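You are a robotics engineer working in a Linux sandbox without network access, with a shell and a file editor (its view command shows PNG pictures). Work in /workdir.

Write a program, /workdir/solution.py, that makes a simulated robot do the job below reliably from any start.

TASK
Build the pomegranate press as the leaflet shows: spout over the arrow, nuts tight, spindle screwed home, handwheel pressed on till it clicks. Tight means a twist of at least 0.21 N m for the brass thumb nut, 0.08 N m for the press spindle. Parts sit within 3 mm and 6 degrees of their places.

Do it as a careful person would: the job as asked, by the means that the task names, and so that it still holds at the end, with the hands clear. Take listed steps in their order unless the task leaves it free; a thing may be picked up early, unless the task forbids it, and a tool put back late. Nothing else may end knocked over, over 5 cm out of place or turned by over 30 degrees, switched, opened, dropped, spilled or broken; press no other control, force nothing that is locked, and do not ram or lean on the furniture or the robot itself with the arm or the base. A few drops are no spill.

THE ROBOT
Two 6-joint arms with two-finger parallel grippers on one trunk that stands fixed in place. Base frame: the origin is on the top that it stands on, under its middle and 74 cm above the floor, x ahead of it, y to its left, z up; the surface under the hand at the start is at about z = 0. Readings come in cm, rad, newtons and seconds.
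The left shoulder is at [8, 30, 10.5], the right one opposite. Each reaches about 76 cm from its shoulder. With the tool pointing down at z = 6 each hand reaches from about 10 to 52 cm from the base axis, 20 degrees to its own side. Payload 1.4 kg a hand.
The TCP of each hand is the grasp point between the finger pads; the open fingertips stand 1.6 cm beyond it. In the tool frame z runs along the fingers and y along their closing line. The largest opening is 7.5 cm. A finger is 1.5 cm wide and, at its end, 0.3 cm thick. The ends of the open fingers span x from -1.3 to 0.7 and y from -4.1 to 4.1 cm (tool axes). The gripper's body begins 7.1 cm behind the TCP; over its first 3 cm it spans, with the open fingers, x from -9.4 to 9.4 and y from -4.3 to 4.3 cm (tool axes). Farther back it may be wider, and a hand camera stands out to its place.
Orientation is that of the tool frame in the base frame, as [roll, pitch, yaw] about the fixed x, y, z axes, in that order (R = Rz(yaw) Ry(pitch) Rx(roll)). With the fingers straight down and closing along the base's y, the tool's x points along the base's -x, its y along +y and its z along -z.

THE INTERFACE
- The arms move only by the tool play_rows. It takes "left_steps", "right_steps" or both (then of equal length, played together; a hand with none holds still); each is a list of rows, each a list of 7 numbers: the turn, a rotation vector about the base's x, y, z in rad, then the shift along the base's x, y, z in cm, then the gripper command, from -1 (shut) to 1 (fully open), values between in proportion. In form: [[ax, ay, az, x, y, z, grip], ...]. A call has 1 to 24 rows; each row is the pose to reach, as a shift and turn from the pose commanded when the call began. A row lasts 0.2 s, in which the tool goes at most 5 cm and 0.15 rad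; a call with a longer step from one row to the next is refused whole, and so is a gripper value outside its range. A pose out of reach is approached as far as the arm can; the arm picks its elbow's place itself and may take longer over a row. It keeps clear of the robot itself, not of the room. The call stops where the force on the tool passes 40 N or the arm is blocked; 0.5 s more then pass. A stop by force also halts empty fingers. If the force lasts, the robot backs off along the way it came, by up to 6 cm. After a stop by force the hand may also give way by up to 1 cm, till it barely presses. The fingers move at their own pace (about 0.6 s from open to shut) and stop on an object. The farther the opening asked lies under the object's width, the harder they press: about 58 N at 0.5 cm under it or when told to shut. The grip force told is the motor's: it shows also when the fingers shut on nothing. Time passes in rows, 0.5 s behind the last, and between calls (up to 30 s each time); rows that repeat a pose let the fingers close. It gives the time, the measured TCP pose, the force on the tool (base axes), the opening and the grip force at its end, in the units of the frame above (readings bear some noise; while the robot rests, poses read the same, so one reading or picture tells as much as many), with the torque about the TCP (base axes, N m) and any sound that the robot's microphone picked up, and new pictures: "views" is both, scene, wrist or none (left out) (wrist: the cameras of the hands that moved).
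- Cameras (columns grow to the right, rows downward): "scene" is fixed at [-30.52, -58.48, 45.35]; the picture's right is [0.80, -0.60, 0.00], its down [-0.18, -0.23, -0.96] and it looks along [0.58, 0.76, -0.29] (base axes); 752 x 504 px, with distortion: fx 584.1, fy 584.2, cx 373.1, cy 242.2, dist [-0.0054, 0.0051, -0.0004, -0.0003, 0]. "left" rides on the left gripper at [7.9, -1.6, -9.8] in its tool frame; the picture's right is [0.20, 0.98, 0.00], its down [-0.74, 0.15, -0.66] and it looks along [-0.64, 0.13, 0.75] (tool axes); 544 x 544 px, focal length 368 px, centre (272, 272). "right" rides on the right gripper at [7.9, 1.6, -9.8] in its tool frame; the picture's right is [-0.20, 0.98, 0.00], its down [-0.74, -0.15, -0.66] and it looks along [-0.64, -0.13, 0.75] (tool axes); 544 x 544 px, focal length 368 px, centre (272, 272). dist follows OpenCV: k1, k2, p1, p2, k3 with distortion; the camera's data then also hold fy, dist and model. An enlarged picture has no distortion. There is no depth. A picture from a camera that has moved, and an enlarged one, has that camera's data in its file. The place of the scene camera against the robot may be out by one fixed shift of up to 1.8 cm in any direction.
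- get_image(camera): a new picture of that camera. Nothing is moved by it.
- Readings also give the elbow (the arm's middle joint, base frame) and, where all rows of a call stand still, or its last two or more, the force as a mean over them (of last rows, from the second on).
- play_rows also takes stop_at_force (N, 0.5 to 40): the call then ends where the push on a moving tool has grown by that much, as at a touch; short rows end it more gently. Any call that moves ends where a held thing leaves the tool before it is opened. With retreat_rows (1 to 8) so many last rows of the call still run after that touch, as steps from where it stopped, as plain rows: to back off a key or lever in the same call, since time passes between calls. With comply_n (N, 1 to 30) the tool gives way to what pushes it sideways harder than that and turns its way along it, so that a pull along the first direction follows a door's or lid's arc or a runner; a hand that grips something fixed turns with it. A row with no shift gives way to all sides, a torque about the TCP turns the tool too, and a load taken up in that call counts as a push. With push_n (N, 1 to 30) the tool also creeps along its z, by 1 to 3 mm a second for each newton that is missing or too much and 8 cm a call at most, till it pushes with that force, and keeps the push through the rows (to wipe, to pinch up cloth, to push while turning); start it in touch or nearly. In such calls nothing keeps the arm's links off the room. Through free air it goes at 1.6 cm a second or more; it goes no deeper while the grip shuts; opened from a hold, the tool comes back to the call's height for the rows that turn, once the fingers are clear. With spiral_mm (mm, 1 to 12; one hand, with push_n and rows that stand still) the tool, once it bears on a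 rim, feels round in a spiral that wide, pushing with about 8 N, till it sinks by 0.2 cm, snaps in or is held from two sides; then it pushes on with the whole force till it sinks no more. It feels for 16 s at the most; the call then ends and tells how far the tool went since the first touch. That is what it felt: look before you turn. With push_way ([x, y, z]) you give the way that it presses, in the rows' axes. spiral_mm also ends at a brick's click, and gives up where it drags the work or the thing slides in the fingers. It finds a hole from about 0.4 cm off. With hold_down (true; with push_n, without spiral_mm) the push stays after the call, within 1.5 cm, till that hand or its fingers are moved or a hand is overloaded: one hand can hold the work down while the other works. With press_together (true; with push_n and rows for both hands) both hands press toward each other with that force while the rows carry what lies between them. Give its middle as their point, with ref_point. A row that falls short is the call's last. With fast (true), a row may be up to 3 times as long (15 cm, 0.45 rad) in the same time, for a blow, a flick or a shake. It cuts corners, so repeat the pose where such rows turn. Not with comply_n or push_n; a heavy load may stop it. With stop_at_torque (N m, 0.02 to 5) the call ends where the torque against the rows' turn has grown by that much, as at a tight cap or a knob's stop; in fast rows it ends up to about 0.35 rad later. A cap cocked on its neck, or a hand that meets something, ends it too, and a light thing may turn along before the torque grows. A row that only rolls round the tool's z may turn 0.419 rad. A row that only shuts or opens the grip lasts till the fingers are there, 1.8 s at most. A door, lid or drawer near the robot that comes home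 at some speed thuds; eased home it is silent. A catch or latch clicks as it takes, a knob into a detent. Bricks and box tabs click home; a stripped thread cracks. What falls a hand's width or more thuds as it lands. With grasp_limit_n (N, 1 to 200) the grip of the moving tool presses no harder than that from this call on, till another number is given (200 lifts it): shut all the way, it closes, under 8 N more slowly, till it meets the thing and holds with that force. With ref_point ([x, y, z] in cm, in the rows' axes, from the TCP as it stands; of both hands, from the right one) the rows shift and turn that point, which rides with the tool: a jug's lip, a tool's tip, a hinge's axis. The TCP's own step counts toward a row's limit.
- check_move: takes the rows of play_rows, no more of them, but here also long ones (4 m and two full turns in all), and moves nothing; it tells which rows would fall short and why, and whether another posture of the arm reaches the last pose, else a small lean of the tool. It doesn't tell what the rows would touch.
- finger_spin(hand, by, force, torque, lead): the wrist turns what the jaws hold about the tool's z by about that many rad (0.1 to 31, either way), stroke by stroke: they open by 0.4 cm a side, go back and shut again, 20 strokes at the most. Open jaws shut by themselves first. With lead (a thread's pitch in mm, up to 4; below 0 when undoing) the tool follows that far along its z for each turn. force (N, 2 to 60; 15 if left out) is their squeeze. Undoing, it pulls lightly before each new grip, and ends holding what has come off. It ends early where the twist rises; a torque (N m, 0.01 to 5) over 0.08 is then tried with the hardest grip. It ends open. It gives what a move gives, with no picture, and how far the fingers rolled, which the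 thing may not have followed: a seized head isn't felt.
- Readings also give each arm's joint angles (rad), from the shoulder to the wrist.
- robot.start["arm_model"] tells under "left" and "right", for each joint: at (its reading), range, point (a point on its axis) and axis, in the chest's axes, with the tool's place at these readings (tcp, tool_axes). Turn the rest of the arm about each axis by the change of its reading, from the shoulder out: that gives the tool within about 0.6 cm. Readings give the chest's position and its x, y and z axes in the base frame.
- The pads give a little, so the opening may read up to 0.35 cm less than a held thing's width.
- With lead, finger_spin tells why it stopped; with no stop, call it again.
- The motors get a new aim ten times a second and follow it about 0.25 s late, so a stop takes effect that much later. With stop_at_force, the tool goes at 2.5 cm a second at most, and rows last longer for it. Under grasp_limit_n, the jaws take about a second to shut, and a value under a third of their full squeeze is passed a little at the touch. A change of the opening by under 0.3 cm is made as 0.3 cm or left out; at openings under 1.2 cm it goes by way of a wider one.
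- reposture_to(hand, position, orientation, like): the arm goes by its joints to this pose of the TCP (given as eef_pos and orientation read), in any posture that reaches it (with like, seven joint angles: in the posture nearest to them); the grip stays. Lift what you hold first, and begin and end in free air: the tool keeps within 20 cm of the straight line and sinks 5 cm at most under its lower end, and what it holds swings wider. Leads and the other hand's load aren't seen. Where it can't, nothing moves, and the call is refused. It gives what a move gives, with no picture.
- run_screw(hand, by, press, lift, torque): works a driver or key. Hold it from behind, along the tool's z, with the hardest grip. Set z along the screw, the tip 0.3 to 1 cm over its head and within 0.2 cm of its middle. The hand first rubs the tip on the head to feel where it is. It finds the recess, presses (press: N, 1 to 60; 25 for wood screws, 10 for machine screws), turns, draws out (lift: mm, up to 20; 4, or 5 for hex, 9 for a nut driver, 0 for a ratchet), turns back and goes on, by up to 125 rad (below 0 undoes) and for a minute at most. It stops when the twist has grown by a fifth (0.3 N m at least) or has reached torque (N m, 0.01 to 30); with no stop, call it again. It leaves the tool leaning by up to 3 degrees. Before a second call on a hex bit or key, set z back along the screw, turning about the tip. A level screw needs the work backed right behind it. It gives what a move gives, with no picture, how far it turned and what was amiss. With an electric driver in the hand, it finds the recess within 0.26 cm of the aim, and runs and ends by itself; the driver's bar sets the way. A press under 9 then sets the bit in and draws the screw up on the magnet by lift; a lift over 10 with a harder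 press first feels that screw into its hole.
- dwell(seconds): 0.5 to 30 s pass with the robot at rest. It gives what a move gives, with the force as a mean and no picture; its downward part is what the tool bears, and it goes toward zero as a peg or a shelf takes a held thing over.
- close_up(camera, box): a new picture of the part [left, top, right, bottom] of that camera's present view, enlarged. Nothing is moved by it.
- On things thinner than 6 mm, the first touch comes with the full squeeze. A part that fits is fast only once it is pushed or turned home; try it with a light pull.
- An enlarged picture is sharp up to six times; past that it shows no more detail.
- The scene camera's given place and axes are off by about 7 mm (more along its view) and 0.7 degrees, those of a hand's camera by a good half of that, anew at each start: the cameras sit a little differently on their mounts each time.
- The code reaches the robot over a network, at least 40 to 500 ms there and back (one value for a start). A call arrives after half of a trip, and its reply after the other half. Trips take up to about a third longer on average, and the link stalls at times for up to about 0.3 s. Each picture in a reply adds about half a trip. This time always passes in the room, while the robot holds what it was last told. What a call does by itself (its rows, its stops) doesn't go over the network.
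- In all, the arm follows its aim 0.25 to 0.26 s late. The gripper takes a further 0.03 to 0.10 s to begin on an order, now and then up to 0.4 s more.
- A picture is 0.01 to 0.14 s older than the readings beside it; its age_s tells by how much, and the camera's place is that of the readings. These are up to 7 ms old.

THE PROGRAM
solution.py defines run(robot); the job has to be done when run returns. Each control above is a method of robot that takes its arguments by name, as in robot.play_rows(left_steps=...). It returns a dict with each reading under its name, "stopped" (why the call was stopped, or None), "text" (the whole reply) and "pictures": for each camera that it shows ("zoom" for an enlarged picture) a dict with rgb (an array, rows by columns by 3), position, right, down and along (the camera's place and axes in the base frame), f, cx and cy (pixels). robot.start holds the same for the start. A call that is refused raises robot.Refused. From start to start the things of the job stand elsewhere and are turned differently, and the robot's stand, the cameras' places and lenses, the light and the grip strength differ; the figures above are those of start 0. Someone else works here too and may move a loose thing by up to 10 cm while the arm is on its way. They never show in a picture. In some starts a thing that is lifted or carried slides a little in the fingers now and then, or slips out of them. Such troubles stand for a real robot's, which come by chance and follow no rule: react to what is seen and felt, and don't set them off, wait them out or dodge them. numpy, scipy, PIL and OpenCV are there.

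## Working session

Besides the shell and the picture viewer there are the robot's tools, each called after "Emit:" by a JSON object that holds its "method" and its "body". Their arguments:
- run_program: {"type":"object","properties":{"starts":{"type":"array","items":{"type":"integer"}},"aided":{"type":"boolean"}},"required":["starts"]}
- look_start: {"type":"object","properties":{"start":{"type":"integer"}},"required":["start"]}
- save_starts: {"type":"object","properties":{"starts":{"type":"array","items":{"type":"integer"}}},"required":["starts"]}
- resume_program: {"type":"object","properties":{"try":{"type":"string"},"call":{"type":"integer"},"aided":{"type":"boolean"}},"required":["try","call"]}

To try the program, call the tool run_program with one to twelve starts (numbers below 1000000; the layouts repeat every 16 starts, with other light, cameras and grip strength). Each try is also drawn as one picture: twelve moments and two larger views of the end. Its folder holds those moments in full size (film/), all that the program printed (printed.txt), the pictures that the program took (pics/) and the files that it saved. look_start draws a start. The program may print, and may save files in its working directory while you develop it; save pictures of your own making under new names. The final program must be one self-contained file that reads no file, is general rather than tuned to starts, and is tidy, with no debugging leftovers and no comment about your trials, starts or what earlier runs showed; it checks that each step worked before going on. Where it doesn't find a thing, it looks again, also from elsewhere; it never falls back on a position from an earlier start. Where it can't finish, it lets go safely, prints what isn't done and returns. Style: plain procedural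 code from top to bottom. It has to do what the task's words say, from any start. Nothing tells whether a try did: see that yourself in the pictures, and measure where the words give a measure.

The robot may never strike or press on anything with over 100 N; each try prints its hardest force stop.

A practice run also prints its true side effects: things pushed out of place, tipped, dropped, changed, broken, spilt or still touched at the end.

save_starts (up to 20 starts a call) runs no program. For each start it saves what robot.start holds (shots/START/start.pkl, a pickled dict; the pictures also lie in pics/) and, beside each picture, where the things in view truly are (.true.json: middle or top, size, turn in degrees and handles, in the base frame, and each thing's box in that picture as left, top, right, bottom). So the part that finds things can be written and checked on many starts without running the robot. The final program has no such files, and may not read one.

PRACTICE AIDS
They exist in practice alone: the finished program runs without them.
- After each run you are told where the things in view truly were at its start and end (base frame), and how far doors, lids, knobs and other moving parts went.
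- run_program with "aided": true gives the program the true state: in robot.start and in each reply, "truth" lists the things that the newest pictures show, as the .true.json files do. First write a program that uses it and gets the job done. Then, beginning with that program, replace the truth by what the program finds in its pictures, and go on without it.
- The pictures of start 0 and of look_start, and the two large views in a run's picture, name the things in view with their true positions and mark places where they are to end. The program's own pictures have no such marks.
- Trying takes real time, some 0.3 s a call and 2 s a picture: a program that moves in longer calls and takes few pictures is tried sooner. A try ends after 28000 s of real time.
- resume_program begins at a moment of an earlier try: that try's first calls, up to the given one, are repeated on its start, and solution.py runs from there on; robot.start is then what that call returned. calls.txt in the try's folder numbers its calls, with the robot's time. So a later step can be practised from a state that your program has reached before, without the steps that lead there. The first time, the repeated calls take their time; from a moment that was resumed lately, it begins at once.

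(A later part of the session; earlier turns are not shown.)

```bash
cd /workdir && cat src/1_geometry.py src/2_parts.py
```

```text
"""Builds the pomegranate press, step by step as its leaflet shows.

Every part is a small solid model whose edges are fitted to the pictures of the
hand cameras.  One Kalman filter holds the poses of the parts together with the
errors of the arms and of the camera mounts, so that each picture also corrects
the hand.  Lengths are in cm, angles in rad; poses are 4 x 4 matrices.
"""
import functools

import cv2
import numpy as np
from numpy.linalg import inv, norm
from scipy.sparse.csgraph import dijkstra
from scipy.spatial import ConvexHull
from scipy.spatial.transform import Rotation

DEG = np.pi / 180


# ---------------------------------------------------------------- poses

def turn(axis, angle):
    """A turn about x, y or z (0, 1, 2); the angle may be an array."""
    i, j = (axis + 1) % 3, (axis + 2) % 3
    pose = np.zeros(np.shape(angle) + (4, 4)) + np.eye(4)
    pose[..., i, i] = pose[..., j, j] = np.cos(angle)
    pose[..., j, i], pose[..., i, j] = np.sin(angle), -np.sin(angle)
    return pose


def shift(x=0.0, y=0.0, z=0.0):
    """A shift; its parts may be arrays."""
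    pose = np.zeros(np.shape(x + y + z) + (4, 4)) + np.eye(4)
    pose[..., 0, 3], pose[..., 1, 3], pose[..., 2, 3] = x, y, z
    return pose


def twist(six):
    """The pose of a rotation vector followed by a shift."""
    pose = shift(*six[3:])
    pose[:3, :3] = Rotation.from_rotvec(six[:3]).as_matrix()
    return pose


def untwist(pose):
    return np.concatenate([Rotation.from_matrix(pose[..., :3, :3]).as_rotvec(), pose[..., :3, 3]], -1)


def adjoint(pose):
    """Carries small twists from the pose's own frame into its parent's."""
    axes = pose[:3, :3]
    return np.block([[axes, np.zeros((3, 3))], [np.cross(pose[:3, 3], axes.T).T, axes]])


def carry(pose, points):
    return points @ np.swapaxes(pose[..., :3, :3], -1, -2) + pose[..., None, :3, 3]


def unit(vectors):
    return vectors / (norm(vectors, axis=-1, keepdims=True) + 1e-12)


def tilt_of(pose):
    return np.arccos(np.clip(pose[..., 2, 2], -1, 1))


# ---------------------------------------------------------------- the arms

SIDES = {"left": 1.0, "right": -1.0}
JOINT_LOW = np.array([-2.583, -1.536, 0.035, -1.536, 0.035, -2.059])
JOINT_HIGH = np.array([3.019, 2.059, 3.054, 1.536, 3.107, 2.059])
UPPER_ARM, FOREARM, WRIST, HAND = 26.4, (24.5, 0, 6.0), 7.4, (4.4, 0, 16.63)
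DOWN = turn(1, np.pi)
MOUNT = {"left": twist([-0.5995, -0.4878, 1.3024, 7.86, -1.625, -9.795]),
         "right": twist([-0.5147, -0.6324, 1.6887, 7.86, 1.625, -9.795])}


def links(side, joints):
    """Frames of the shoulder, the elbow, the forearm's end, the wrist and the tool."""
    sign, q = SIDES[side], np.moveaxis(joints, -1, 0)
    shoulder = shift(6, 30 * sign, 10.5) @ turn(2, -sign * q[0]) @ shift(2) @ turn(1, q[1])
    elbow = shoulder @ shift(z=UPPER_ARM) @ turn(1, q[2] - np.pi / 2)
    forearm = elbow @ shift(*FOREARM) @ turn(1, q[3] - np.pi / 2)
    wrist = forearm @ shift(z=-WRIST) @ turn(0, sign * (q[4] - np.pi / 2))
    return shoulder, elbow, forearm, wrist, wrist @ turn(2, sign * q[5]) @ DOWN @ shift(*HAND)


def forward(side, joints):
    return links(side, joints)[-1]


def inverse(side, tool):
    """Joint angles for tool poses; nan where they are out of reach."""
    sign = SIDES[side]
    x, y, z = np.moveaxis(tool[..., :3, 3] - tool[..., :3, :3] @ HAND - [6, 30 * sign, 10.5], -1, 0)
    swing = np.arctan2(y, x)
    axes = turn(2, -swing) @ tool @ DOWN
    pitch = np.arctan2(axes[..., 0, 2], axes[..., 2, 2])
    out, up = np.hypot(x, y) - 2 + WRIST * np.sin(pitch), z + WRIST * np.cos(pitch)
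    a, b, c = UPPER_ARM, norm(FOREARM), np.hypot(out, up)
    c = np.where((c < a + b - 0.15) & (c > 9) & (np.hypot(x, y) > 5), c, np.nan)
    shoulder = np.arctan2(out, up) - np.arccos((a * a + c * c - b * b) / (2 * a * c))
    elbow = np.pi - np.arccos((a * a + b * b - c * c) / (2 * a * b)) + np.arctan2(FOREARM[2], FOREARM[0])
    return np.stack([-sign * swing, shoulder, elbow, pitch + np.pi - shoulder - elbow,
                     np.pi / 2 - sign * np.arcsin(np.clip(axes[..., 1, 2], -1, 1)),
                     sign * np.arctan2(axes[..., 1, 0], axes[..., 1, 1])], -1)


def joint_room(joints):
    """How far the joints are from their nearest limit; below zero if out of reach."""
    room = np.minimum(joints - JOINT_LOW, JOINT_HIGH - joints) - [0.6, 0, 0, 0, 0.3, 0]
    return np.nan_to_num(room.min(-1), nan=-1.0)


def tool_jacobian(side, joints):
    """The tool's twist, in its own frame, for each joint."""
    return untwist(inv(forward(side, joints)) @ forward(side, joints + 1e-5 * np.eye(6))).T / 1e-5


# ---------------------------------------------------------------- the gripper's shape

# Cuts through a finger in the tool frame: z, back x, front x, thickness.
FINGER = np.array([[1.56, -0.5, 0.58, 0.27], [0.0, -1.78, 0.67, 0.47], [-1.36, -2.9, 0.74, 0.66],
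                   [-3.27, -4.5, 0.79, 1.4], [-5.0, -7.3, 0.82, 2.2], [-5.7, -8.6, 0.82, 2.6],
                   [-7.1, -8.6, 0.82, 2.6]])


@functools.lru_cache(maxsize=None)
def hand_balls(side, opening):
    """Balls (x, y, z, radius) that fill the gripper and its camera."""
    balls = []
    for z in (1.42, 1.05, 0.65, 0.2, -0.3, -0.85, -1.6, -2.5, -3.5, -4.6, -6.1):
        back, front, thick = (np.interp(-z, -FINGER[:, 0], FINGER[:, k]) for k in (1, 2, 3))
        radius, count = thick / 2, int((front - back - thick) / (0.25 + thick * 0.6)) + 2
        balls += [(x, sign * (opening / 2 + radius), z, radius) for sign in (1, -1)
                  for x in np.linspace(back + radius, front - radius, count)]
    balls += [(x, y, -8.3, 1.8) for x in (-7.8, -5.5, -3.1, -0.8) for y in (-2.8, 0, 2.8)]
    balls += [(-4.4, 0, z, 3.7) for z in (-11.5, -14.0, -16.6)]
    balls += [(x, -0.2 * x * SIDES[side], z, r) for x, z, r in ((2.5, -12, 1.4), (5.5, -11.3, 1.4), (8.6, -10.6, 2.1))]
    return np.array(balls)


@functools.lru_cache(maxsize=None)
def hand_hulls(opening):
    """The gripper as convex pieces, each given by its planes."""
    pieces = [[(x, sign * (opening / 2 + y), z) for z, back, front, thick in FINGER[cuts]
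               for x in (back, front) for y in (0, thick)]
              for sign in (1, -1) for cuts in ([0, 1, 2], [2, 3], [3, 4, 6])]
    pieces.append([(x, y, z) for x in (-9.4, 0.2) for y in (-4.7, 4.7) for z in (-5.8, -24)])
    return [np.unique(ConvexHull(piece).equations.round(5), axis=0) for piece in pieces]


def hidden_by_hand(opening, eye, points):
    """Which points the gripper hides from the eye; all in the tool frame."""
    hidden = np.zeros(len(points), bool)
    for planes in hand_hulls(round(opening, 1)):
        rate = (points - eye) @ planes[:, :3].T + 1e-9
        meet = (0.1 - planes[:, :3] @ eye - planes[:, 3]) / rate
        hidden |= np.where(rate < 0, meet, 0).max(1).clip(0) < np.where(rate > 0, meet, 1).min(1).clip(max=1)
    return hidden


def finger_edges():
    """The outline of the wide open fingers as the hand's camera sees it: points and directions."""
    corners = np.array([[0.53, 0, 1.53], [0.59, 0.26, 1.57], [0.74, 0.66, -1.36], [0.8, 1.75, -4.1],
                        [-0.49, 0, 1.51], [-1.75, 0, 0.04], [-3.1, 0.06, -1.62]]) + [0, 3.75, 0]
    rows = [np.r_[(corners[a] + t * (corners[b] - corners[a])) * mirror, (corners[b] - corners[a]) * mirror]
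            for a, b, count in ((0, 1, 2), (1, 2, 10), (2, 3, 14), (0, 4, 3), (4, 5, 8), (5, 6, 6))
            for t in (np.arange(count) + 0.5) / count for mirror in ([1, 1, 1], [1, -1, 1])]
    return np.c_[rows, np.ones(len(rows))]


# ---------------------------------------------------------------- solids

def slab(half_x, half_y, corner, low, high, hole=0.0, at=np.eye(4), edges="tbs", solid=True, bevel=0.04):
    """An upright prism with round corners and perhaps a round hole.

    edges names what shows in a picture: t top, b bottom, s sides, T and B the
    hole's top and bottom, c the top as the rim of a cut-out.
    """
    return dict(half=(half_x, half_y), corner=corner, low=low, high=high, hole=hole, at=at, edges=edges,
                solid=solid, bevel=bevel, middle=(at @ [0, 0, (low + high) / 2, 1])[:3],
                radius=norm([np.hypot(half_x - corner, half_y - corner) + corner, (high - low) / 2]))


def disc(radius, low, high, **more):
    return slab(radius, radius, radius, low, high, **more)


def slab_distance(piece, points):
    """Signed distance of points, given in the slab's frame."""
    x, y, z = points[..., 0], points[..., 1], points[..., 2]
    u, v = np.abs(x) - piece["half"][0] + piece["corner"], np.abs(y) - piece["half"][1] + piece["corner"]
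    flat = np.hypot(u.clip(0), v.clip(0)) + np.maximum(u, v).clip(max=0) - piece["corner"]
    if piece["hole"]:
        flat = np.maximum(flat, piece["hole"] - np.hypot(x, y))
    tall = np.maximum(piece["low"] - z, z - piece["high"])
    return np.hypot(flat.clip(0), tall.clip(0)) + np.maximum(flat, tall).clip(max=0)


@functools.lru_cache(maxsize=None)
def outline(half_x, half_y, corner, step):
    """Points round a rectangle with round corners, with their outward normals."""
    points, normals = [], []
    for k, signs in enumerate(((1, 1), (-1, 1), (-1, -1), (1, -1))):
        centre = np.multiply(signs, (half_x - corner, half_y - corner))
        count = max(int(corner * np.pi / 2 / step + 0.7), 3 * (corner >= min(half_x, half_y)))
        for angle in (k + (np.arange(count) + 0.5) / max(count, 1)) * np.pi / 2:
            normals.append(np.array([np.cos(angle), np.sin(angle)]))
            points.append(centre + corner * normals[-1])
        normal = np.array([np.cos((k + 1) * np.pi / 2), np.sin((k + 1) * np.pi / 2)])
        length = 2 * ((half_x, half_y)[k % 2] - corner)
        count = int(length / step + 0.7)
        for way in (np.arange(count) + 0.5) / max(count, 1) * length:
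            normals.append(normal)
            points.append(centre + corner * normal + way * np.array([-normal[1], normal[0]]))
    return np.pad(np.reshape(points, (-1, 2)), ((0, 0), (0, 1))), np.pad(np.reshape(normals, (-1, 2)), ((0, 0), (0, 1)))


def slab_edges(piece, eye, step):
    """Edge samples that face the eye: point, direction and weight (outlines count more than creases)."""
    rows, corner, up = [np.zeros((0, 7))], piece["corner"], np.array([0.0, 0, 1])
    for letter in piece["edges"].replace("s", ""):
        size = (piece["hole"],) * 3 if letter in "TB" else (*piece["half"], corner)
        points, wall = outline(*size, step)
        face = -up if letter in "bB" else up
        points = points + up * piece["low" if letter in "bB" else "high"]
        wall = wall if letter in "tb" else -wall
        along, view = np.cross(wall, face), unit(eye - points)
        least, most = np.sort([(view * wall).sum(1), view @ face], axis=0)
        out = unit(np.cross(along, view))
        out *= np.sign((out * (wall + face)).sum(1))[:, None]
        out[least > 0] = unit(wall + face)[least > 0]
        weight = np.where(least > 0, 0.35 * (least > 0.08), most > 0)
        rows.append(np.c_[points + piece["bevel"] * (out - wall - face), along, weight][weight > 0])
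    if "s" in piece["edges"]:
        count = max(1, int((piece["high"] - piece["low"]) / step + 0.3))
        heights = np.interp(np.arange(count) + 0.5, (0, count), (piece["low"], piece["high"]))
        for signs in np.array([(1, 1), (-1, 1), (-1, -1), (1, -1)]):
            centre = signs * np.subtract(piece["half"], corner)
            view = eye[:2] - centre
            angles = np.arctan2(view[1], view[0]) + np.array([1, -1]) * np.arccos(min(1, corner / norm(view)))
            lines = [(out, 1.0) for out in np.c_[np.cos(angles), np.sin(angles)]
                     if min(out * signs) >= 0 and norm(view) > corner]
            if corner < min(0.2, *piece["half"]) and min(view * signs) > 0.15 * norm(view):
                lines.append((unit(signs), 0.35))
            rows += [np.c_[np.tile(centre + corner * out, (count, 1)), heights, np.tile([0, 0, 1, weight], (count, 1))]
                     for out, weight in lines]
    return np.vstack(rows)


def hidden_by(solids, eye, points, grow):
    """Which points the slabs, grown a little, hide from the eye; all in the model's frame."""
    hidden = np.zeros(len(points), bool)
    for piece in solids:
        if piece["solid"] and len(points):
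            frame = inv(piece["at"])
            start = carry(frame, eye[None])[0]
            rays, pad = carry(frame, points) - start + 1e-9, max(grow, 0)
            box = np.array([[-piece["half"][0], -piece["half"][1], piece["low"]], [*piece["half"], piece["high"]]])
            meet = (box[:, None] + [[[-pad]], [[pad]]] - start) / rays
            first = meet.min(0).max(1).clip(0)
            last = np.minimum(meet.max(0).min(1), 1 - (3 * pad + 0.02) / norm(rays, axis=1))
            near = np.flatnonzero((first < last) & ~hidden)
            ways = first[near, None] + (last - first)[near, None] * np.linspace(0.02, 0.98, 16)
            hidden[near] = slab_distance(piece, start + ways[..., None] * rays[near, None]).min(1) < grow
    return hidden


def model_edges(solids, eye, step):
    """The edge samples of a model that the eye sees; all in the model's frame."""
    step, rows = 1.25 ** round(np.log(step) / np.log(1.25)), []
    for piece in solids:
        edges = slab_edges(piece, carry(inv(piece["at"]), eye[None])[0], step)
        rows.append(np.c_[carry(piece["at"], edges[:, :3]), edges[:, 3:6] @ piece["at"][:3, :3].T, edges[:, 6]])
    edges = np.vstack(rows)
    return edges[~hidden_by(solids, eye, edges[:, :3], -0.03)]


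def model_balls(solids):
    """Balls (x, y, z, radius) that line a model's surface."""
    balls = []
    for piece in solids:
        if piece["solid"]:
            radius = min(*piece["half"], (piece["high"] - piece["low"]) / 2, 0.6)
            points, normals = outline(*piece["half"], piece["corner"], 1.2)
            low, high = piece["low"] + radius, piece["high"] - radius
            for z in np.linspace(low, high, int((high - low) / 1.2 + 1.7)):
                balls.append(np.c_[carry(piece["at"], points - radius * normals + [0, 0, z]), np.full(len(points), radius)])
    return np.vstack(balls)


# ---------------------------------------------------------------- the parts

ROUND = 24      # a round part looks the same after any turn; it is planned in this many steps
ANY = (-9, 9)
# Ranges of log(red / green), log(green / blue) and log(green) against the gripper's grey.
RED, BLACK, STEEL = [ANY, ANY, ANY], [ANY, ANY, ANY], [ANY, ANY, ANY]
BRASS, OAK, PINE, PAPER = [ANY, ANY, ANY], [ANY, ANY, ANY], [ANY, ANY, ANY], [ANY, ANY, ANY]


def kind_of(solids, colour, folds=1, two_ended=False, perch=0.03, share=0.5):
    """A model with the turns about z that leave it alike (folds), how high it may perch on other
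    things, and the share of its edges that a picture has to show."""
    balls = model_balls(solids)
    middle = (balls[:, :3].min(0) + balls[:, :3].max(0)) / 2
    return dict(solids=solids, colour=colour, folds=folds, two_ended=two_ended, perch=perch, share=share, balls=balls,
                middle=middle, radius=(norm(balls[:, :3] - middle, axis=1) + balls[:, 3]).max())


def cut_out(half_x, half_y, corner, top, at):
    return slab(half_x, half_y, corner, top - 0.5, top, at=at, edges="c", solid=False, bevel=0)


def moved_by(solids, pose):
    return [dict(piece, at=pose @ piece["at"], middle=carry(pose, piece["middle"][None])[0]) for piece in solids]


D = dict(base_a=11.0, base_b=7.5, base_r=2.0, base_z0=2.8, base_z1=4.0, base_p=9.2, base_pr=0.75, base_sh=16.0, base_top=19.6, base_tr=0.4,
         floor_r=5.7, floor_h=1.8, floor_in=3.35, floor_sr=4.4, floor_sa=1.5, floor_sb=0.45,
         hoop_r=5.55, hoop_h=1.8, hoop_in=4.07, bar_a=10.9, bar_b=1.7, bar_r=1.6, bar_h=1.6, bar_p=9.2, bar_hr=0.45, bar_mr=0.6,
         pan_r=7.0, pan_h=2.2, pan_in=6.7, pan_sz=0.9, pan_sr=0.5, pan_sl=9.4,
         plunger_r=3.85, plunger_h=1.2, plunger_sr=1.1, plunger_top=8.3, stave_a=1.45, stave_b=0.4, stave_h=7.5,
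         nut_r=1.4, nut_h=2.0, nut_in=0.4, washer_r=1.2, washer_in=0.45, washer_h=0.3,
         wheel_r=3.0, wheel_in=2.35, wheel_h=0.7, wheel_hr=0.9, wheel_top=2.2,
         spindle_r=0.55, spindle_z0=4.3, spindle_z1=6.2, spindle_hr=1.4, spindle_pr=0.45, spindle_top=7.2,
         rack_a=9.5, rack_b=4.0, rack_r=0.8, rack_h=2.0, block_a=7.0, block_b=3.7, block_r=0.8, block_h=1.8, block_w=1.5, block_hole=4.8, block_hr=0.6,
         leaflet_a=20, leaflet_b=14, leaflet_t=55)
def make_kinds(D):
    global RACK_PLACES, BLOCK_PLACES
    RACK_PLACES = [shift(x, y, 0.5) for x in (-6.75, -2.25, 2.25, 6.75) for y in (-2.4, 2.4)]
    BLOCK_PLACES = [shift(D["block_w"], y, 2.5) for y in (-2, 2)]
    K = {
        "base": kind_of([slab(D["base_a"], D["base_b"], D["base_r"], D["base_z0"], D["base_z1"], bevel=0.15)] + [piece for x in (-D["base_p"], D["base_p"]) for piece in (
            disc(1.1, 0, 5.2, at=shift(x), edges=""), disc(D["base_pr"], 5.2, D["base_sh"], at=shift(x), edges="ts"),
            disc(D["base_tr"], D["base_sh"], D["base_top"], at=shift(x), edges="ts", bevel=0.1))], RED, 2),
        "pan": kind_of([disc(D["pan_r"], 0, D["pan_h"], hole=D["pan_in"], edges="tbsT"), disc(6.9, 0, 0.3, edges=""),
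                        disc(D["pan_sr"], 7.0, D["pan_sl"], at=shift(z=D["pan_sz"]) @ turn(0, np.pi / 2), edges="ts")], STEEL),
        "floor": kind_of([disc(D["floor_r"], 0, D["floor_h"], hole=D["floor_in"], edges="tbsT"), disc(3.5, 0, 0.5, edges="")]
                         + [cut_out(D["floor_sa"], D["floor_sb"], 0.02, D["floor_h"], turn(2, k * np.pi / 4) @ shift(y=D["floor_sr"])) for k in range(8)], BLACK, 8),
        "stave": kind_of([slab(D["stave_a"], D["stave_b"], 0.06, 0, D["stave_h"], bevel=0.06)], OAK, 2, True),
        "hoop": kind_of([disc(D["hoop_r"], 0, D["hoop_h"], hole=D["hoop_in"], edges="tbsT", bevel=0.08)], STEEL, ROUND),
        "plunger": kind_of([disc(D["plunger_r"], 0, D["plunger_h"], bevel=0.1), disc(D["plunger_sr"], D["plunger_h"], D["plunger_top"], edges="ts")], PINE, ROUND),
        "bar": kind_of([slab(D["bar_a"], D["bar_b"], D["bar_r"], 0, D["bar_h"], bevel=0.1)]
                       + [cut_out(r, r, r, D["bar_h"], shift(x)) for x, r in ((-D["bar_p"], D["bar_hr"]), (0, D["bar_mr"]), (D["bar_p"], D["bar_hr"]))], RED, 2),
        "washer": kind_of([disc(D["washer_r"], 0, D["washer_h"], hole=D["washer_in"], edges="tbT")], STEEL, ROUND, True),
        "nut": kind_of([disc(D["nut_r"], 0, D["nut_h"], hole=D["nut_in"], edges="tbsTB")], BRASS, ROUND, True, perch=0.6),
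        "spindle": kind_of([disc(D["spindle_r"], 0, D["spindle_z0"], edges="bs"), disc(D["spindle_hr"], D["spindle_z0"], D["spindle_z1"]),
                            disc(D["spindle_pr"], D["spindle_z1"], D["spindle_top"], edges="ts")], STEEL, ROUND, perch=0.3),
        "wheel": kind_of([disc(D["wheel_r"], 0, D["wheel_h"], hole=D["wheel_in"], edges="tbT", bevel=0.2), disc(D["wheel_hr"], 0, D["wheel_top"], edges="ts", bevel=0.1)], BLACK, ROUND),
        "rack": kind_of([slab(D["rack_a"], D["rack_b"], D["rack_r"], 0, D["rack_h"])], PINE, 2),
        "block": kind_of([slab(D["block_a"], D["block_b"], D["block_r"], 0, D["block_h"]), cut_out(D["block_hr"], D["block_hr"], D["block_hr"], D["block_h"], shift(D["block_hole"]))], PINE),
        "leaflet": kind_of([slab(D["leaflet_a"], D["leaflet_b"], 0.02, -0.2, 0, at=turn(0, D["leaflet_t"] * DEG) @ shift(y=D["leaflet_b"]), edges="t")], PAPER),
    }
    K["full rack"] = kind_of(K["rack"]["solids"] + [piece for place in RACK_PLACES for piece in moved_by(K["stave"]["solids"], place)], PINE, 2)
    K["full block"] = kind_of(K["block"]["solids"] + [piece for place in BLOCK_PLACES for piece in moved_by(K["washer"]["solids"], place)], PINE)
    return K
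KINDS = make_kinds(D)
```

```bash
cd /workdir && cat src/3_state.py src/4_vision.py
```

```text
# ---------------------------------------------------------------- what is known

WORLD = {}      # the robot, the filter's covariance and a few settings
ARMS = {}       # readings, commands and calibration of each arm
THINGS = []     # what has been found, each with its pose
WOBBLE = np.repeat([0.25 * DEG, 0.13], 3)       # the part of the hand's error that changes with posture


class Trouble(Exception):
    """A step has not worked."""


def add_states(spread):
    """Gives the filter further unknowns; returns where they begin."""
    count = len(WORLD["cov"])
    WORLD["cov"] = np.pad(WORLD["cov"], (0, len(spread)))
    WORLD["cov"][count:, count:] = np.diag(np.square(spread))
    return count


def begin(robot):
    WORLD.update(robot=robot, cov=np.zeros((0, 0)), random=np.random.default_rng(0), keep_out=[])
    THINGS.clear()
    for side in SIDES:
        # Unknowns of an arm: joint offsets, wobble of the hand, place of the camera.
        first = add_states(np.r_[np.array([1.2, 1.2, 1.2, 2.5, 2.5, 3.0]) * DEG, WOBBLE, [0.4 * DEG] * 3, 0.3, 0.3, 0.5])
        read = read_pose(robot.start, side)
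        ARMS[side] = dict(first=first, offsets=np.zeros(6), wobble=np.zeros(6), mount=MOUNT[side], load=None,
                          joints=inverse(side, read), seen_at=inverse(side, read), command=read, grip=7.5, opening=7.5,
                          slack=np.full(6, 0.33 * DEG), bias=np.zeros(6), way=np.zeros(6), views=view_bank(side),
                          origin=robot.start["pictures"][side]["position"] - (read @ MOUNT[side])[:3, 3])


def read_pose(reply, side):
    pose = shift(*reply[side + "_eef_pos"])
    pose[:3, :3] = Rotation.from_euler("xyz", reply[side + "_orientation"]).as_matrix()
    return pose


def tool_at(side, joints=None):
    """Where the tool truly is at these joint readings (the present ones if none are given)."""
    arm = ARMS[side]
    return forward(side, (arm["joints"] if joints is None else joints) + arm["offsets"]) @ twist(arm["wobble"])


def joints_for(side, tool):
    """The joint readings at which the tool truly has this pose."""
    return inverse(side, tool @ inv(twist(ARMS[side]["wobble"]))) - ARMS[side]["offsets"]


def pose_of(thing):
    """A held thing's pose is kept in the tool frame, any other in the base frame."""
    return tool_at(thing["hand"]) @ thing["pose"] if thing["hand"] else thing["pose"]


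def spread_of(pose, tilt, spin, flat, tall):
    """Covariance of a pose in its own frame, from spreads along the axes of its parent frame."""
    axes = np.kron(np.eye(2), pose[:3, :3])
    return axes.T @ np.diag(np.square([tilt * DEG, tilt * DEG, spin * DEG, flat, flat, tall])) @ axes


def set_pose(thing, pose, cov, hand=None):
    """Starts a thing's pose afresh."""
    own = slice(thing["first"], thing["first"] + 6)
    WORLD["cov"][own] = WORLD["cov"][:, own] = 0
    thing.update(pose=pose, hand=hand, lost=False)
    loosen(thing, cov)


def loosen(thing, cov):
    """Makes a thing's pose less certain; the spin of a round thing is no unknown."""
    own, free = slice(thing["first"], thing["first"] + 6), np.ones(6)
    free[2] = KINDS[thing["kind"]]["folds"] != ROUND
    WORLD["cov"][own, own] += cov * np.outer(free, free)


def add_thing(kind, pose, cov):
    THINGS.append(dict(kind=kind, first=add_states(np.zeros(6)), fitted=False))
    set_pose(THINGS[-1], pose, cov)
    return THINGS[-1]


def things_of(kind):
    return [thing for thing in THINGS if thing["kind"] == kind and not thing["lost"]]


# ---------------------------------------------------------------- edges in pictures

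def project(shot, points):
    """Pixels of points that are given in the camera's frame."""
    return points[..., :2] * (shot["f"] / points[..., 2:].clip(1)) + shot["centre"]


def edge_geometry(shot, view, edges):
    """Pixels and normals of edge samples, and how the pixels move with a twist of the model."""
    points = carry(view, edges[:, :3])
    depth = points[:, 2:].clip(1)
    rates = (view[:2, :3] - (points[:, :2] / depth)[:, :, None] * view[2, :3]) * (shot["f"] / depth)[:, :, None]
    normals = unit(np.einsum("nij,nj->ni", rates, edges[:, 3:6]))[:, ::-1] * [1, -1]
    return project(shot, points), normals, np.concatenate([np.cross(edges[:, None, :3], rates), rates], 2)


def edge_maps(shot, blur):
    """For twelve directions, how surely an edge runs near each pixel; a low middle value where nothing is seen."""
    maps = shot["maps"]
    if not maps:
        level = cv2.blur(shot["image"][..., :1], (7, 7))[..., None] + 25
        across, down = (cv2.Sobel(shot["image"], -1, *order, scale=0.125) / level for order in ((1, 0), (0, 1)))
        xx, yy, xy = (across * across).sum(2), (down * down).sum(2), (across * down).sum(2)
        power = np.array([(xx - yy) * float(np.cos(angle)) + xy * float(2 * np.sin(angle)) - (xx + yy) / 2
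                          for angle in np.arange(12) * np.pi / 6]).clip(0)
        maps["raw"] = power / (power + 0.025 ** 2) * shot["open"]
    if blur not in maps:
        kernel = cv2.getStructuringElement(cv2.MORPH_ELLIPSE, (blur | 1, blur | 1))
        maps[blur] = np.array([np.where(shot["open"], cv2.GaussianBlur(cv2.dilate(one, kernel), (0, 0), blur / 2), 0.3)
                               for one in maps["raw"]])
    return maps[blur]


def edge_score(shot, pixels, normals, weights, blur):
    """How well each set of pixels lies on edges with these normals."""
    maps = edge_maps(shot, blur)
    bins = np.rint(np.arctan2(normals[:, 1], normals[:, 0]) * 12 / np.pi).astype(np.int32) % 12
    pixels = (pixels + 0.5).astype(np.int32).clip(0, len(maps[0]) - 1)
    return maps.ravel()[(bins * len(maps[0]) + pixels[..., 1]) * len(maps[0]) + pixels[..., 0]] @ (weights / weights.sum())


def nearest_edges(shot, pixels, normals, reach):
    """How far along each normal the nearest clear edge lies, and its contrast."""
    ways = np.arange(-reach - 1, reach + 1.01, 0.5)
    line = pixels[:, None] + ways[:, None] * normals[:, None]
    colours = sum(cv2.remap(shot["image"], (line + aside * normals[:, None, ::-1] * [1, -1]).astype(np.float32), None,
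                            cv2.INTER_LINEAR, borderMode=cv2.BORDER_REPLICATE) for aside in (-1.5, 0, 1.5)) / 3
    slope = norm(colours[:, 2:] - colours[:, :-2], axis=2) / (colours[..., 0].mean(1, keepdims=True) + 25)
    before, middle, after = slope[:, :-2], slope[:, 1:-1], slope[:, 2:]
    peaks = middle * ((middle >= before) & (middle > after))
    best = np.arange(len(pixels)), np.argmax(np.sqrt(peaks) * np.exp(-0.5 * np.square(ways[2:-2] / (0.6 * reach))), 1)
    bend = np.minimum(before[best] - 2 * middle[best] + after[best], -1e-6)
    return ways[2:-2][best[1]] + 0.25 * ((before[best] - after[best]) / bend).clip(-1, 1), peaks[best]


def search_pose(shot, view, edges, root):
    """Tries many twists of a model (root times unit normal numbers) and narrows down on the best one."""
    edges = edges[np.linspace(0, len(edges) - 1, min(len(edges), 160)).astype(int)]
    pixels, normals, motion = edge_geometry(shot, view, edges)
    _, sizes, ways = np.linalg.svd((motion @ root).reshape(-1, 6) / np.sqrt(len(edges)), full_matrices=False)
    if sizes[0] < 1.0:
        return np.zeros(6)
    sizes, ways, random = sizes[sizes > 0.25], ways[sizes > 0.25], WORLD["random"]
    motion = (motion @ root @ ways.T).reshape(-1, len(sizes)).astype(np.float32)
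    tries = random.normal(0, 1.2, (int(np.clip(100 * sizes[0] * sizes[:3].mean(), 500, 5000)), len(sizes)))
    for blur in [blur for blur in (8, 8, 4, 4, 2, 2, 1, 1) if blur <= max(2, 1.5 * sizes[0])]:
        moved = pixels.astype(np.float32) + (tries.astype(np.float32) @ motion.T).reshape(len(tries), -1, 2)
        scores = edge_score(shot, moved, normals, edges[:, 6], blur) - 0.005 * np.square(tries).sum(1)
        best = tries[np.argsort(-scores)[:max(12, len(tries) // 40)]]
        tries = np.vstack([best, best.repeat(20, 0) + random.normal(0, np.minimum(0.6 * blur / sizes, 0.7), (20 * len(best), len(sizes)))])
    return tries[0] @ ways


def match(shot, view, cov, edges_from):
    """Fits a model's edges to a picture.

    view carries the model into the camera's frame and cov is the covariance of
    that pose.  Gives the twist found, the edges' information on it, the share
    of the edges that were there, and their number; None if too little is in view.
    """
    edges = edges_from(view)
    if edges[:, 6].sum() < 10:
        return None
    values, vectors = np.linalg.eigh(cov)
    root = vectors * np.sqrt(values.clip(0))
    guess = search_pose(shot, view, edges, root)
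    for stage, reach in enumerate((3.5, 3, 2, 2, 2)):
        moved = view @ twist(root @ guess)
        edges = edges_from(moved) if stage == 0 and guess.any() else edges
        if edges[:, 6].sum() < 10:
            return None
        pixels, normals, motion = edge_geometry(shot, moved, edges)
        offsets, contrast = nearest_edges(shot, pixels, normals, reach)
        rates = np.einsum("ni,nij->nj", normals, motion)
        weights = edges[:, 6] * np.square((contrast / 0.06).clip(0, 1) / (1 + np.square(offsets / (0.35 * reach)))) / 0.6 ** 2
        information = rates.T * weights @ rates
        pull = rates.T @ (weights * offsets) + information @ root @ guess
        guess = np.linalg.solve(np.eye(6) + root.T @ information @ root, root.T @ pull)
    there = (contrast / 0.035).clip(0, 1) ** 2 * (np.abs(offsets) < 1.0)
    return dict(twist=root @ guess, information=information, pull=pull, surprise=norm(guess), pixels=pixels,
                share=there @ edges[:, 6] / edges[:, 6].sum(), count=edges[:, 6].sum(), there=there)


# ---------------------------------------------------------------- the filter

def camera_of(shot):
    return tool_at(shot["side"], shot["joints"]) @ ARMS[shot["side"]]["mount"]


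def take_shot(side):
    """Takes a picture with a hand's camera.  The hand's wobble fades with the way gone since the last one."""
    arm, picture = ARMS[side], WORLD["robot"].get_image(camera=side)["pictures"][side]
    place = shift(*(picture["position"] - arm["origin"]))
    place[:3, :3] = Rotation.from_matrix(np.transpose([picture[key] for key in ("right", "down", "along")])).as_matrix()
    joints = inverse(side, place @ inv(MOUNT[side]))
    arm["joints"] = joints if joint_room(joints) > -0.5 else arm["joints"]
    kept, own = np.exp(-(norm(arm["joints"] - arm["seen_at"]) / 0.8) ** 1.5 - 0.01), slice(arm["first"] + 6, arm["first"] + 12)
    arm.update(wobble=arm["wobble"] * kept, seen_at=arm["joints"])
    WORLD["cov"][own] *= kept
    WORLD["cov"][:, own] *= kept
    WORLD["cov"][own, own] += np.diag((1 - kept ** 2) * WOBBLE ** 2)
    colours = cv2.GaussianBlur(picture["rgb"].astype(np.float32), (0, 0), 0.7)
    shot = dict(side=side, joints=arm["joints"], opening=arm["opening"], f=picture["f"], maps={}, colours=colours,
                centre=np.array([picture["cx"], picture["cy"]]) - 0.5, open=np.ones(colours.shape[:2], bool),
                image=cv2.transform(colours, np.array([[1 / 3, 1 / 3, 1 / 3], [2, -2, 0], [0, 1.5, -1.5]])))
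    if arm["opening"] > 7.4 and not arm["load"] and arm.setdefault("finger_fits", 0) < 6:
        fit_fingers(shot)
    grid = np.stack(np.meshgrid(*[np.arange(1.5, len(colours), 4)] * 2), -1).reshape(-1, 2)
    rays = carry(arm["mount"], np.c_[(grid - shot["centre"]) / shot["f"], np.ones(len(grid))] * 30)
    covered = hidden_by_hand(arm["opening"], arm["mount"][:3, 3], rays).reshape(len(colours) // 4, -1).repeat(4, 0).repeat(4, 1)
    shot.update(open=np.pad(~covered[2:-2, 2:-2], 2), maps={}, grey=np.log(np.median(colours[covered], 0) + 5))
    for thing in THINGS:
        if not thing["hand"] and thing["kind"] != "base":
            loosen(thing, spread_of(thing["pose"], 0, 0.1, 0.01, 0))
    return shot


def hand_rates(side, joints):
    """The tool's twist in its own frame for each of the filter's unknowns."""
    arm, rates = ARMS[side], np.zeros((6, len(WORLD["cov"])))
    rates[:, arm["first"]:arm["first"] + 12] = np.c_[tool_jacobian(side, joints + arm["offsets"]), np.eye(6)]
    return rates


def own_rates(first):
    return np.eye(len(WORLD["cov"]))[first:first + 6]


def view_rates(shot, thing):
    """A thing's twist against the camera for each of the filter's unknowns."""
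    side, pose = shot["side"], pose_of(thing)
    rates = own_rates(thing["first"]) - adjoint(inv(pose) @ camera_of(shot)) @ own_rates(ARMS[side]["first"] + 12)
    rates -= adjoint(inv(pose) @ tool_at(side, shot["joints"])) @ hand_rates(side, shot["joints"])
    if thing["hand"]:
        rates += adjoint(inv(thing["pose"])) @ hand_rates(thing["hand"], ARMS[thing["hand"]]["joints"])
    return rates


def update(rates, information, pull, blur=0.015):
    """Takes a measurement of a twist into the filter; blur (cm) stands for what the models miss."""
    damping = inv(np.eye(6) + information @ np.diag(np.repeat([blur / 10, blur], 3) ** 2))
    information, pull, cov = damping @ information, damping @ pull, WORLD["cov"]
    gain = cov @ rates.T @ inv(np.eye(6) + information @ rates @ cov @ rates.T)
    change, cov = gain @ pull, cov - gain @ information @ rates @ cov
    WORLD["cov"] = (cov + cov.T) / 2
    for arm in ARMS.values():
        offsets, wobble, mount = change[arm["first"]:arm["first"] + 18].reshape(3, 6)
        arm.update(offsets=arm["offsets"] + offsets, wobble=arm["wobble"] + wobble, mount=arm["mount"] @ twist(mount))
    for thing in THINGS:
        thing["pose"] = thing["pose"] @ twist(change[thing["first"]:thing["first"] + 6])


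def fit_fingers(shot):
    """Finds the camera's place on the hand from the outline of the open fingers."""
    arm, edges = ARMS[shot["side"]], finger_edges()
    rates = -adjoint(arm["mount"]) @ own_rates(arm["first"] + 12)
    fit = match(shot, inv(arm["mount"]), rates @ WORLD["cov"] @ rates.T, lambda view: edges)
    note("fingers", shot["side"], fit["share"], fit["surprise"])  #DBG
    if fit["share"] > 0.7:
        update(rates, fit["information"], fit["pull"])
        arm["finger_fits"] += 1


def seen_by(shot, points, skip=None, in_hand=False):
    """Which points (camera frame) lie in the picture with no finger and no known thing before them."""
    camera, pixels = camera_of(shot), project(shot, points)
    seen = (pixels > 4).all(1) & (pixels < len(shot["image"]) - 5).all(1) & (points[:, 2] > 3)
    mount = ARMS[shot["side"]]["mount"]
    seen[seen] = ~hidden_by_hand(shot["opening"], mount[:3, 3], carry(mount, points[seen]))
    for other in THINGS:
        if other is not skip and not other["lost"] and seen.any():
            frame, kind = inv(pose_of(other)) @ camera, KINDS[other["kind"]]
            middle = carry(inv(frame), kind["middle"][None])[0]
            if norm(np.cross(unit(points[seen]), middle), axis=1).min() < kind["radius"] + 0.2:
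                seen[seen] = ~hidden_by(kind["solids"], frame[:3, 3], carry(frame, points[seen]), 0.08)
    return seen


def edges_in_view(shot, kind, view, skip=None):
    middle = carry(view, KINDS[kind]["middle"][None])[0]
    if np.abs(middle[:2]).max() > 0.75 * middle[2] + 1.3 * KINDS[kind]["radius"]:
        return np.zeros((0, 7))
    step = min(5.5 * norm(middle) / shot["f"], KINDS[kind]["radius"] / 7)
    edges = model_edges(KINDS[kind]["solids"], inv(view)[:3, 3], step)
    return edges[seen_by(shot, carry(view, edges[:, :3]), skip)]


def colour_fits(shot, kind, view, skip=None):
    """Whether a model's pixels have its colour, judged against the grey of the gripper."""
    points = carry(view, KINDS[kind]["balls"][:, :3])
    points = points * (1 - 0.7 / norm(points, axis=1, keepdims=True))
    columns, rows = np.rint(project(shot, points[seen_by(shot, points, skip)])).astype(int).T
    if len(rows) == 0:
        return False
    red, green, blue = (np.log(shot["colours"][rows, columns] + 5) - shot["grey"]).T
    colour = np.median([red - green, green - blue, green], axis=1)
    WORLD["colour"] = colour  #DBG
    low, high = np.transpose(KINDS[kind]["colour"])
    return (colour > low).all() and (colour < high).all()


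def fit_thing(shot, thing, extra=0):
    """Fits one thing and, if it is there, takes it into the filter.  None if it is out of view.

    extra is a covariance by which it may have moved unseen.
    """
    rates, view = view_rates(shot, thing), inv(camera_of(shot)) @ pose_of(thing)
    free = np.array([1, 1, KINDS[thing["kind"]]["folds"] != ROUND, 1, 1, 1])
    cov = rates @ WORLD["cov"] @ rates.T + extra * np.outer(free, free)
    fit = match(shot, view, cov, lambda view: edges_in_view(shot, thing["kind"], view, thing))
    if fit is None:
        return None
    there = fit["share"] > KINDS[thing["kind"]]["share"] + 3 / fit["count"] and fit["surprise"] < 5.5
    if there and np.trace(cov[3:, 3:]) > 0.5:
        there = colour_fits(shot, thing["kind"], view @ twist(fit["twist"]), thing)
    shot.setdefault("fits", []).append((thing["kind"], there, fit))  #DBG
    if there:
        loosen(thing, extra * np.ones((6, 6)))
        update(rates, fit["information"], fit["pull"])
    if there or fit["count"] > 30:
        thing["misses"] = 0 if there else thing.get("misses", 0) + 1
    return there


def observe(side, focus=None, extra=0):
    """Takes a picture and fits all that it shows, the surest things first.

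    The shot tells whether the thing in focus, which may have moved by extra, was there.
    """
    shot = take_shot(side)
    others = [thing for thing in THINGS if thing is not focus and not thing["lost"] and thing["hand"] in (None, side)]
    for thing in sorted(others, key=lambda thing: (thing["kind"] != "base", -KINDS[thing["kind"]]["radius"])):
        fit_thing(shot, thing)
    shot["there"] = focus and fit_thing(shot, focus, extra)
    show(shot)  #DBG
    return shot


# ---------------------------------------------------------------- finding things

def candidates(shot, kind, rest, around, within):
    """Poses in which a kind of thing, resting in this way, would explain edges of the picture; the best first."""
    camera, model, found = inv(camera_of(shot)), KINDS[kind], []
    folds = model["folds"] if abs(rest[2, 2]) > 0.99 else 1 + model["two_ended"]
    cells = np.stack(np.meshgrid(np.arange(-10, 75, 9.0), np.arange(-65, 110, 9.0), 0.0), -1).reshape(-1, 3)
    local = carry(camera, cells)
    cells = cells[(np.abs(local[:, :2]).max(1) < 0.74 * local[:, 2] + 5) & (local[:, 1] < 0.45 * local[:, 2] + 5)
                  & (norm(local, axis=1) < 62) & (norm(cells[:, :2] - around[:2], axis=1) < within + 6)]
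    for cell in cells:
        pixel = norm(carry(camera, cell[None])) / shot["f"]
        blur = 8 if model["radius"] / pixel > 45 and folds != ROUND else 4
        ways = np.arange(-4.5, 4.5, 0.85 * blur * pixel)
        moves = np.stack(np.meshgrid(ways, ways, 0.0), -1).reshape(-1, 3)
        steps = (moves @ camera[:3, :3].T).astype(np.float32)
        turns = 1 if folds == ROUND else int(2 * np.pi / folds * model["radius"] / pixel / (1.3 * blur)) + 1
        best = np.zeros((len(moves), 2))
        for yaw in np.arange(turns) * 2 * np.pi / folds / turns:
            view = camera @ shift(*cell) @ turn(2, yaw) @ rest
            edges = model_edges(model["solids"], inv(view)[:3, 3], model["radius"] / 6)
            points, normals = carry(view, edges[:, :3]).astype(np.float32), edge_geometry(shot, view, edges)[1]
            scores = edge_score(shot, project(shot, points + steps[:, None]), normals, edges[:, 6], blur)
            best[scores > best[:, 0]] = np.c_[scores, np.full(len(scores), yaw)][scores > best[:, 0]]
        found.append(np.c_[cell + moves, best][best[:, 0] > 0.42])
    found, poses = np.vstack(found + [np.zeros((0, 5))]), []
    while len(found) and len(poses) < 8:
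        x, y, _, _, yaw = found[np.argmax(found[:, 3])]
        poses.append(shift(x, y) @ turn(2, yaw) @ rest)
        found = found[norm(found[:, :2] - [x, y], axis=1) > 1.5]
    return poses


def overlaps(kind, pose):
    """Whether a thing in this pose would lie inside another that is known."""
    balls = KINDS[kind]["balls"]
    centres = carry(pose, balls[:, :3])[:, None]
    inside = [gaps_to(KINDS[other["kind"]]["solids"], other["pose"], centres, np.zeros(1)) < 0
              for other in THINGS if not (other["lost"] or other["hand"])]
    return bool(inside) and np.any(inside, 0).mean() > 0.2


def detect(shot, kind, rests, around, within):
    """Looks for a thing of a kind that is not known yet; gives the new thing or None."""
    model, best = KINDS[kind], (0, None, None)
    thing = next((thing for thing in THINGS if thing["kind"] == kind and thing["lost"]), None)
    thing = thing or add_thing(kind, np.eye(4), np.zeros((6, 6)))
    for rest in rests:
        for pose in candidates(shot, kind, rest, around, within):
            set_pose(thing, pose, spread_of(pose, 0, 30, 5, model["perch"]))
            rates, view = view_rates(shot, thing), inv(camera_of(shot)) @ pose
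            cov = rates @ WORLD["cov"] @ rates.T
            drift = np.vstack([np.cross(np.eye(3), model["middle"]), np.eye(3)])
            sight = np.cross(unit(inv(view)[:3, 3] - model["middle"]), drift).T
            pinned = np.vstack([sight / 0.4, np.r_[pose[2, :3], 0, 0, 0] * model["radius"] / 0.6])
            cov = cov - cov @ pinned.T @ inv(np.eye(4) + pinned @ cov @ pinned.T) @ pinned @ cov
            fit = match(shot, view, cov, lambda view: edges_in_view(shot, kind, view, thing))
            thing["lost"] = True
            if fit:
                whole = model_edges(model["solids"], inv(view)[:3, 3], min(5.5 * norm(view[:3, 3]) / shot["f"], model["radius"] / 7))
                merit = fit["share"] - 0.25 * max(0, 0.8 - fit["count"] / whole[:, 6].sum()) - 2 / fit["count"]
                okay = colour_fits(shot, kind, view @ twist(fit["twist"])) and not overlaps(kind, pose @ twist(fit["twist"]))
                if merit > 0.5: note("cand", kind, (pose @ twist(fit["twist"]))[:3, 3], "share", fit["share"], "n", int(fit["count"]), "merit", merit, WORLD.get("colour"), okay)  #DBG
                if okay and merit > max(best[0], model["share"] + 0.15):
                    best = merit, pose, fit
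    thing["lost"] = True
    if best[1] is None:
        return None
    _, pose, fit = best
    set_pose(thing, pose, spread_of(pose, 0, 30, 5, model["perch"]))
    update(view_rates(shot, thing), fit["information"], fit["pull"])
    shot.setdefault("fits", []).append((kind, True, fit))  #DBG
    return thing
```

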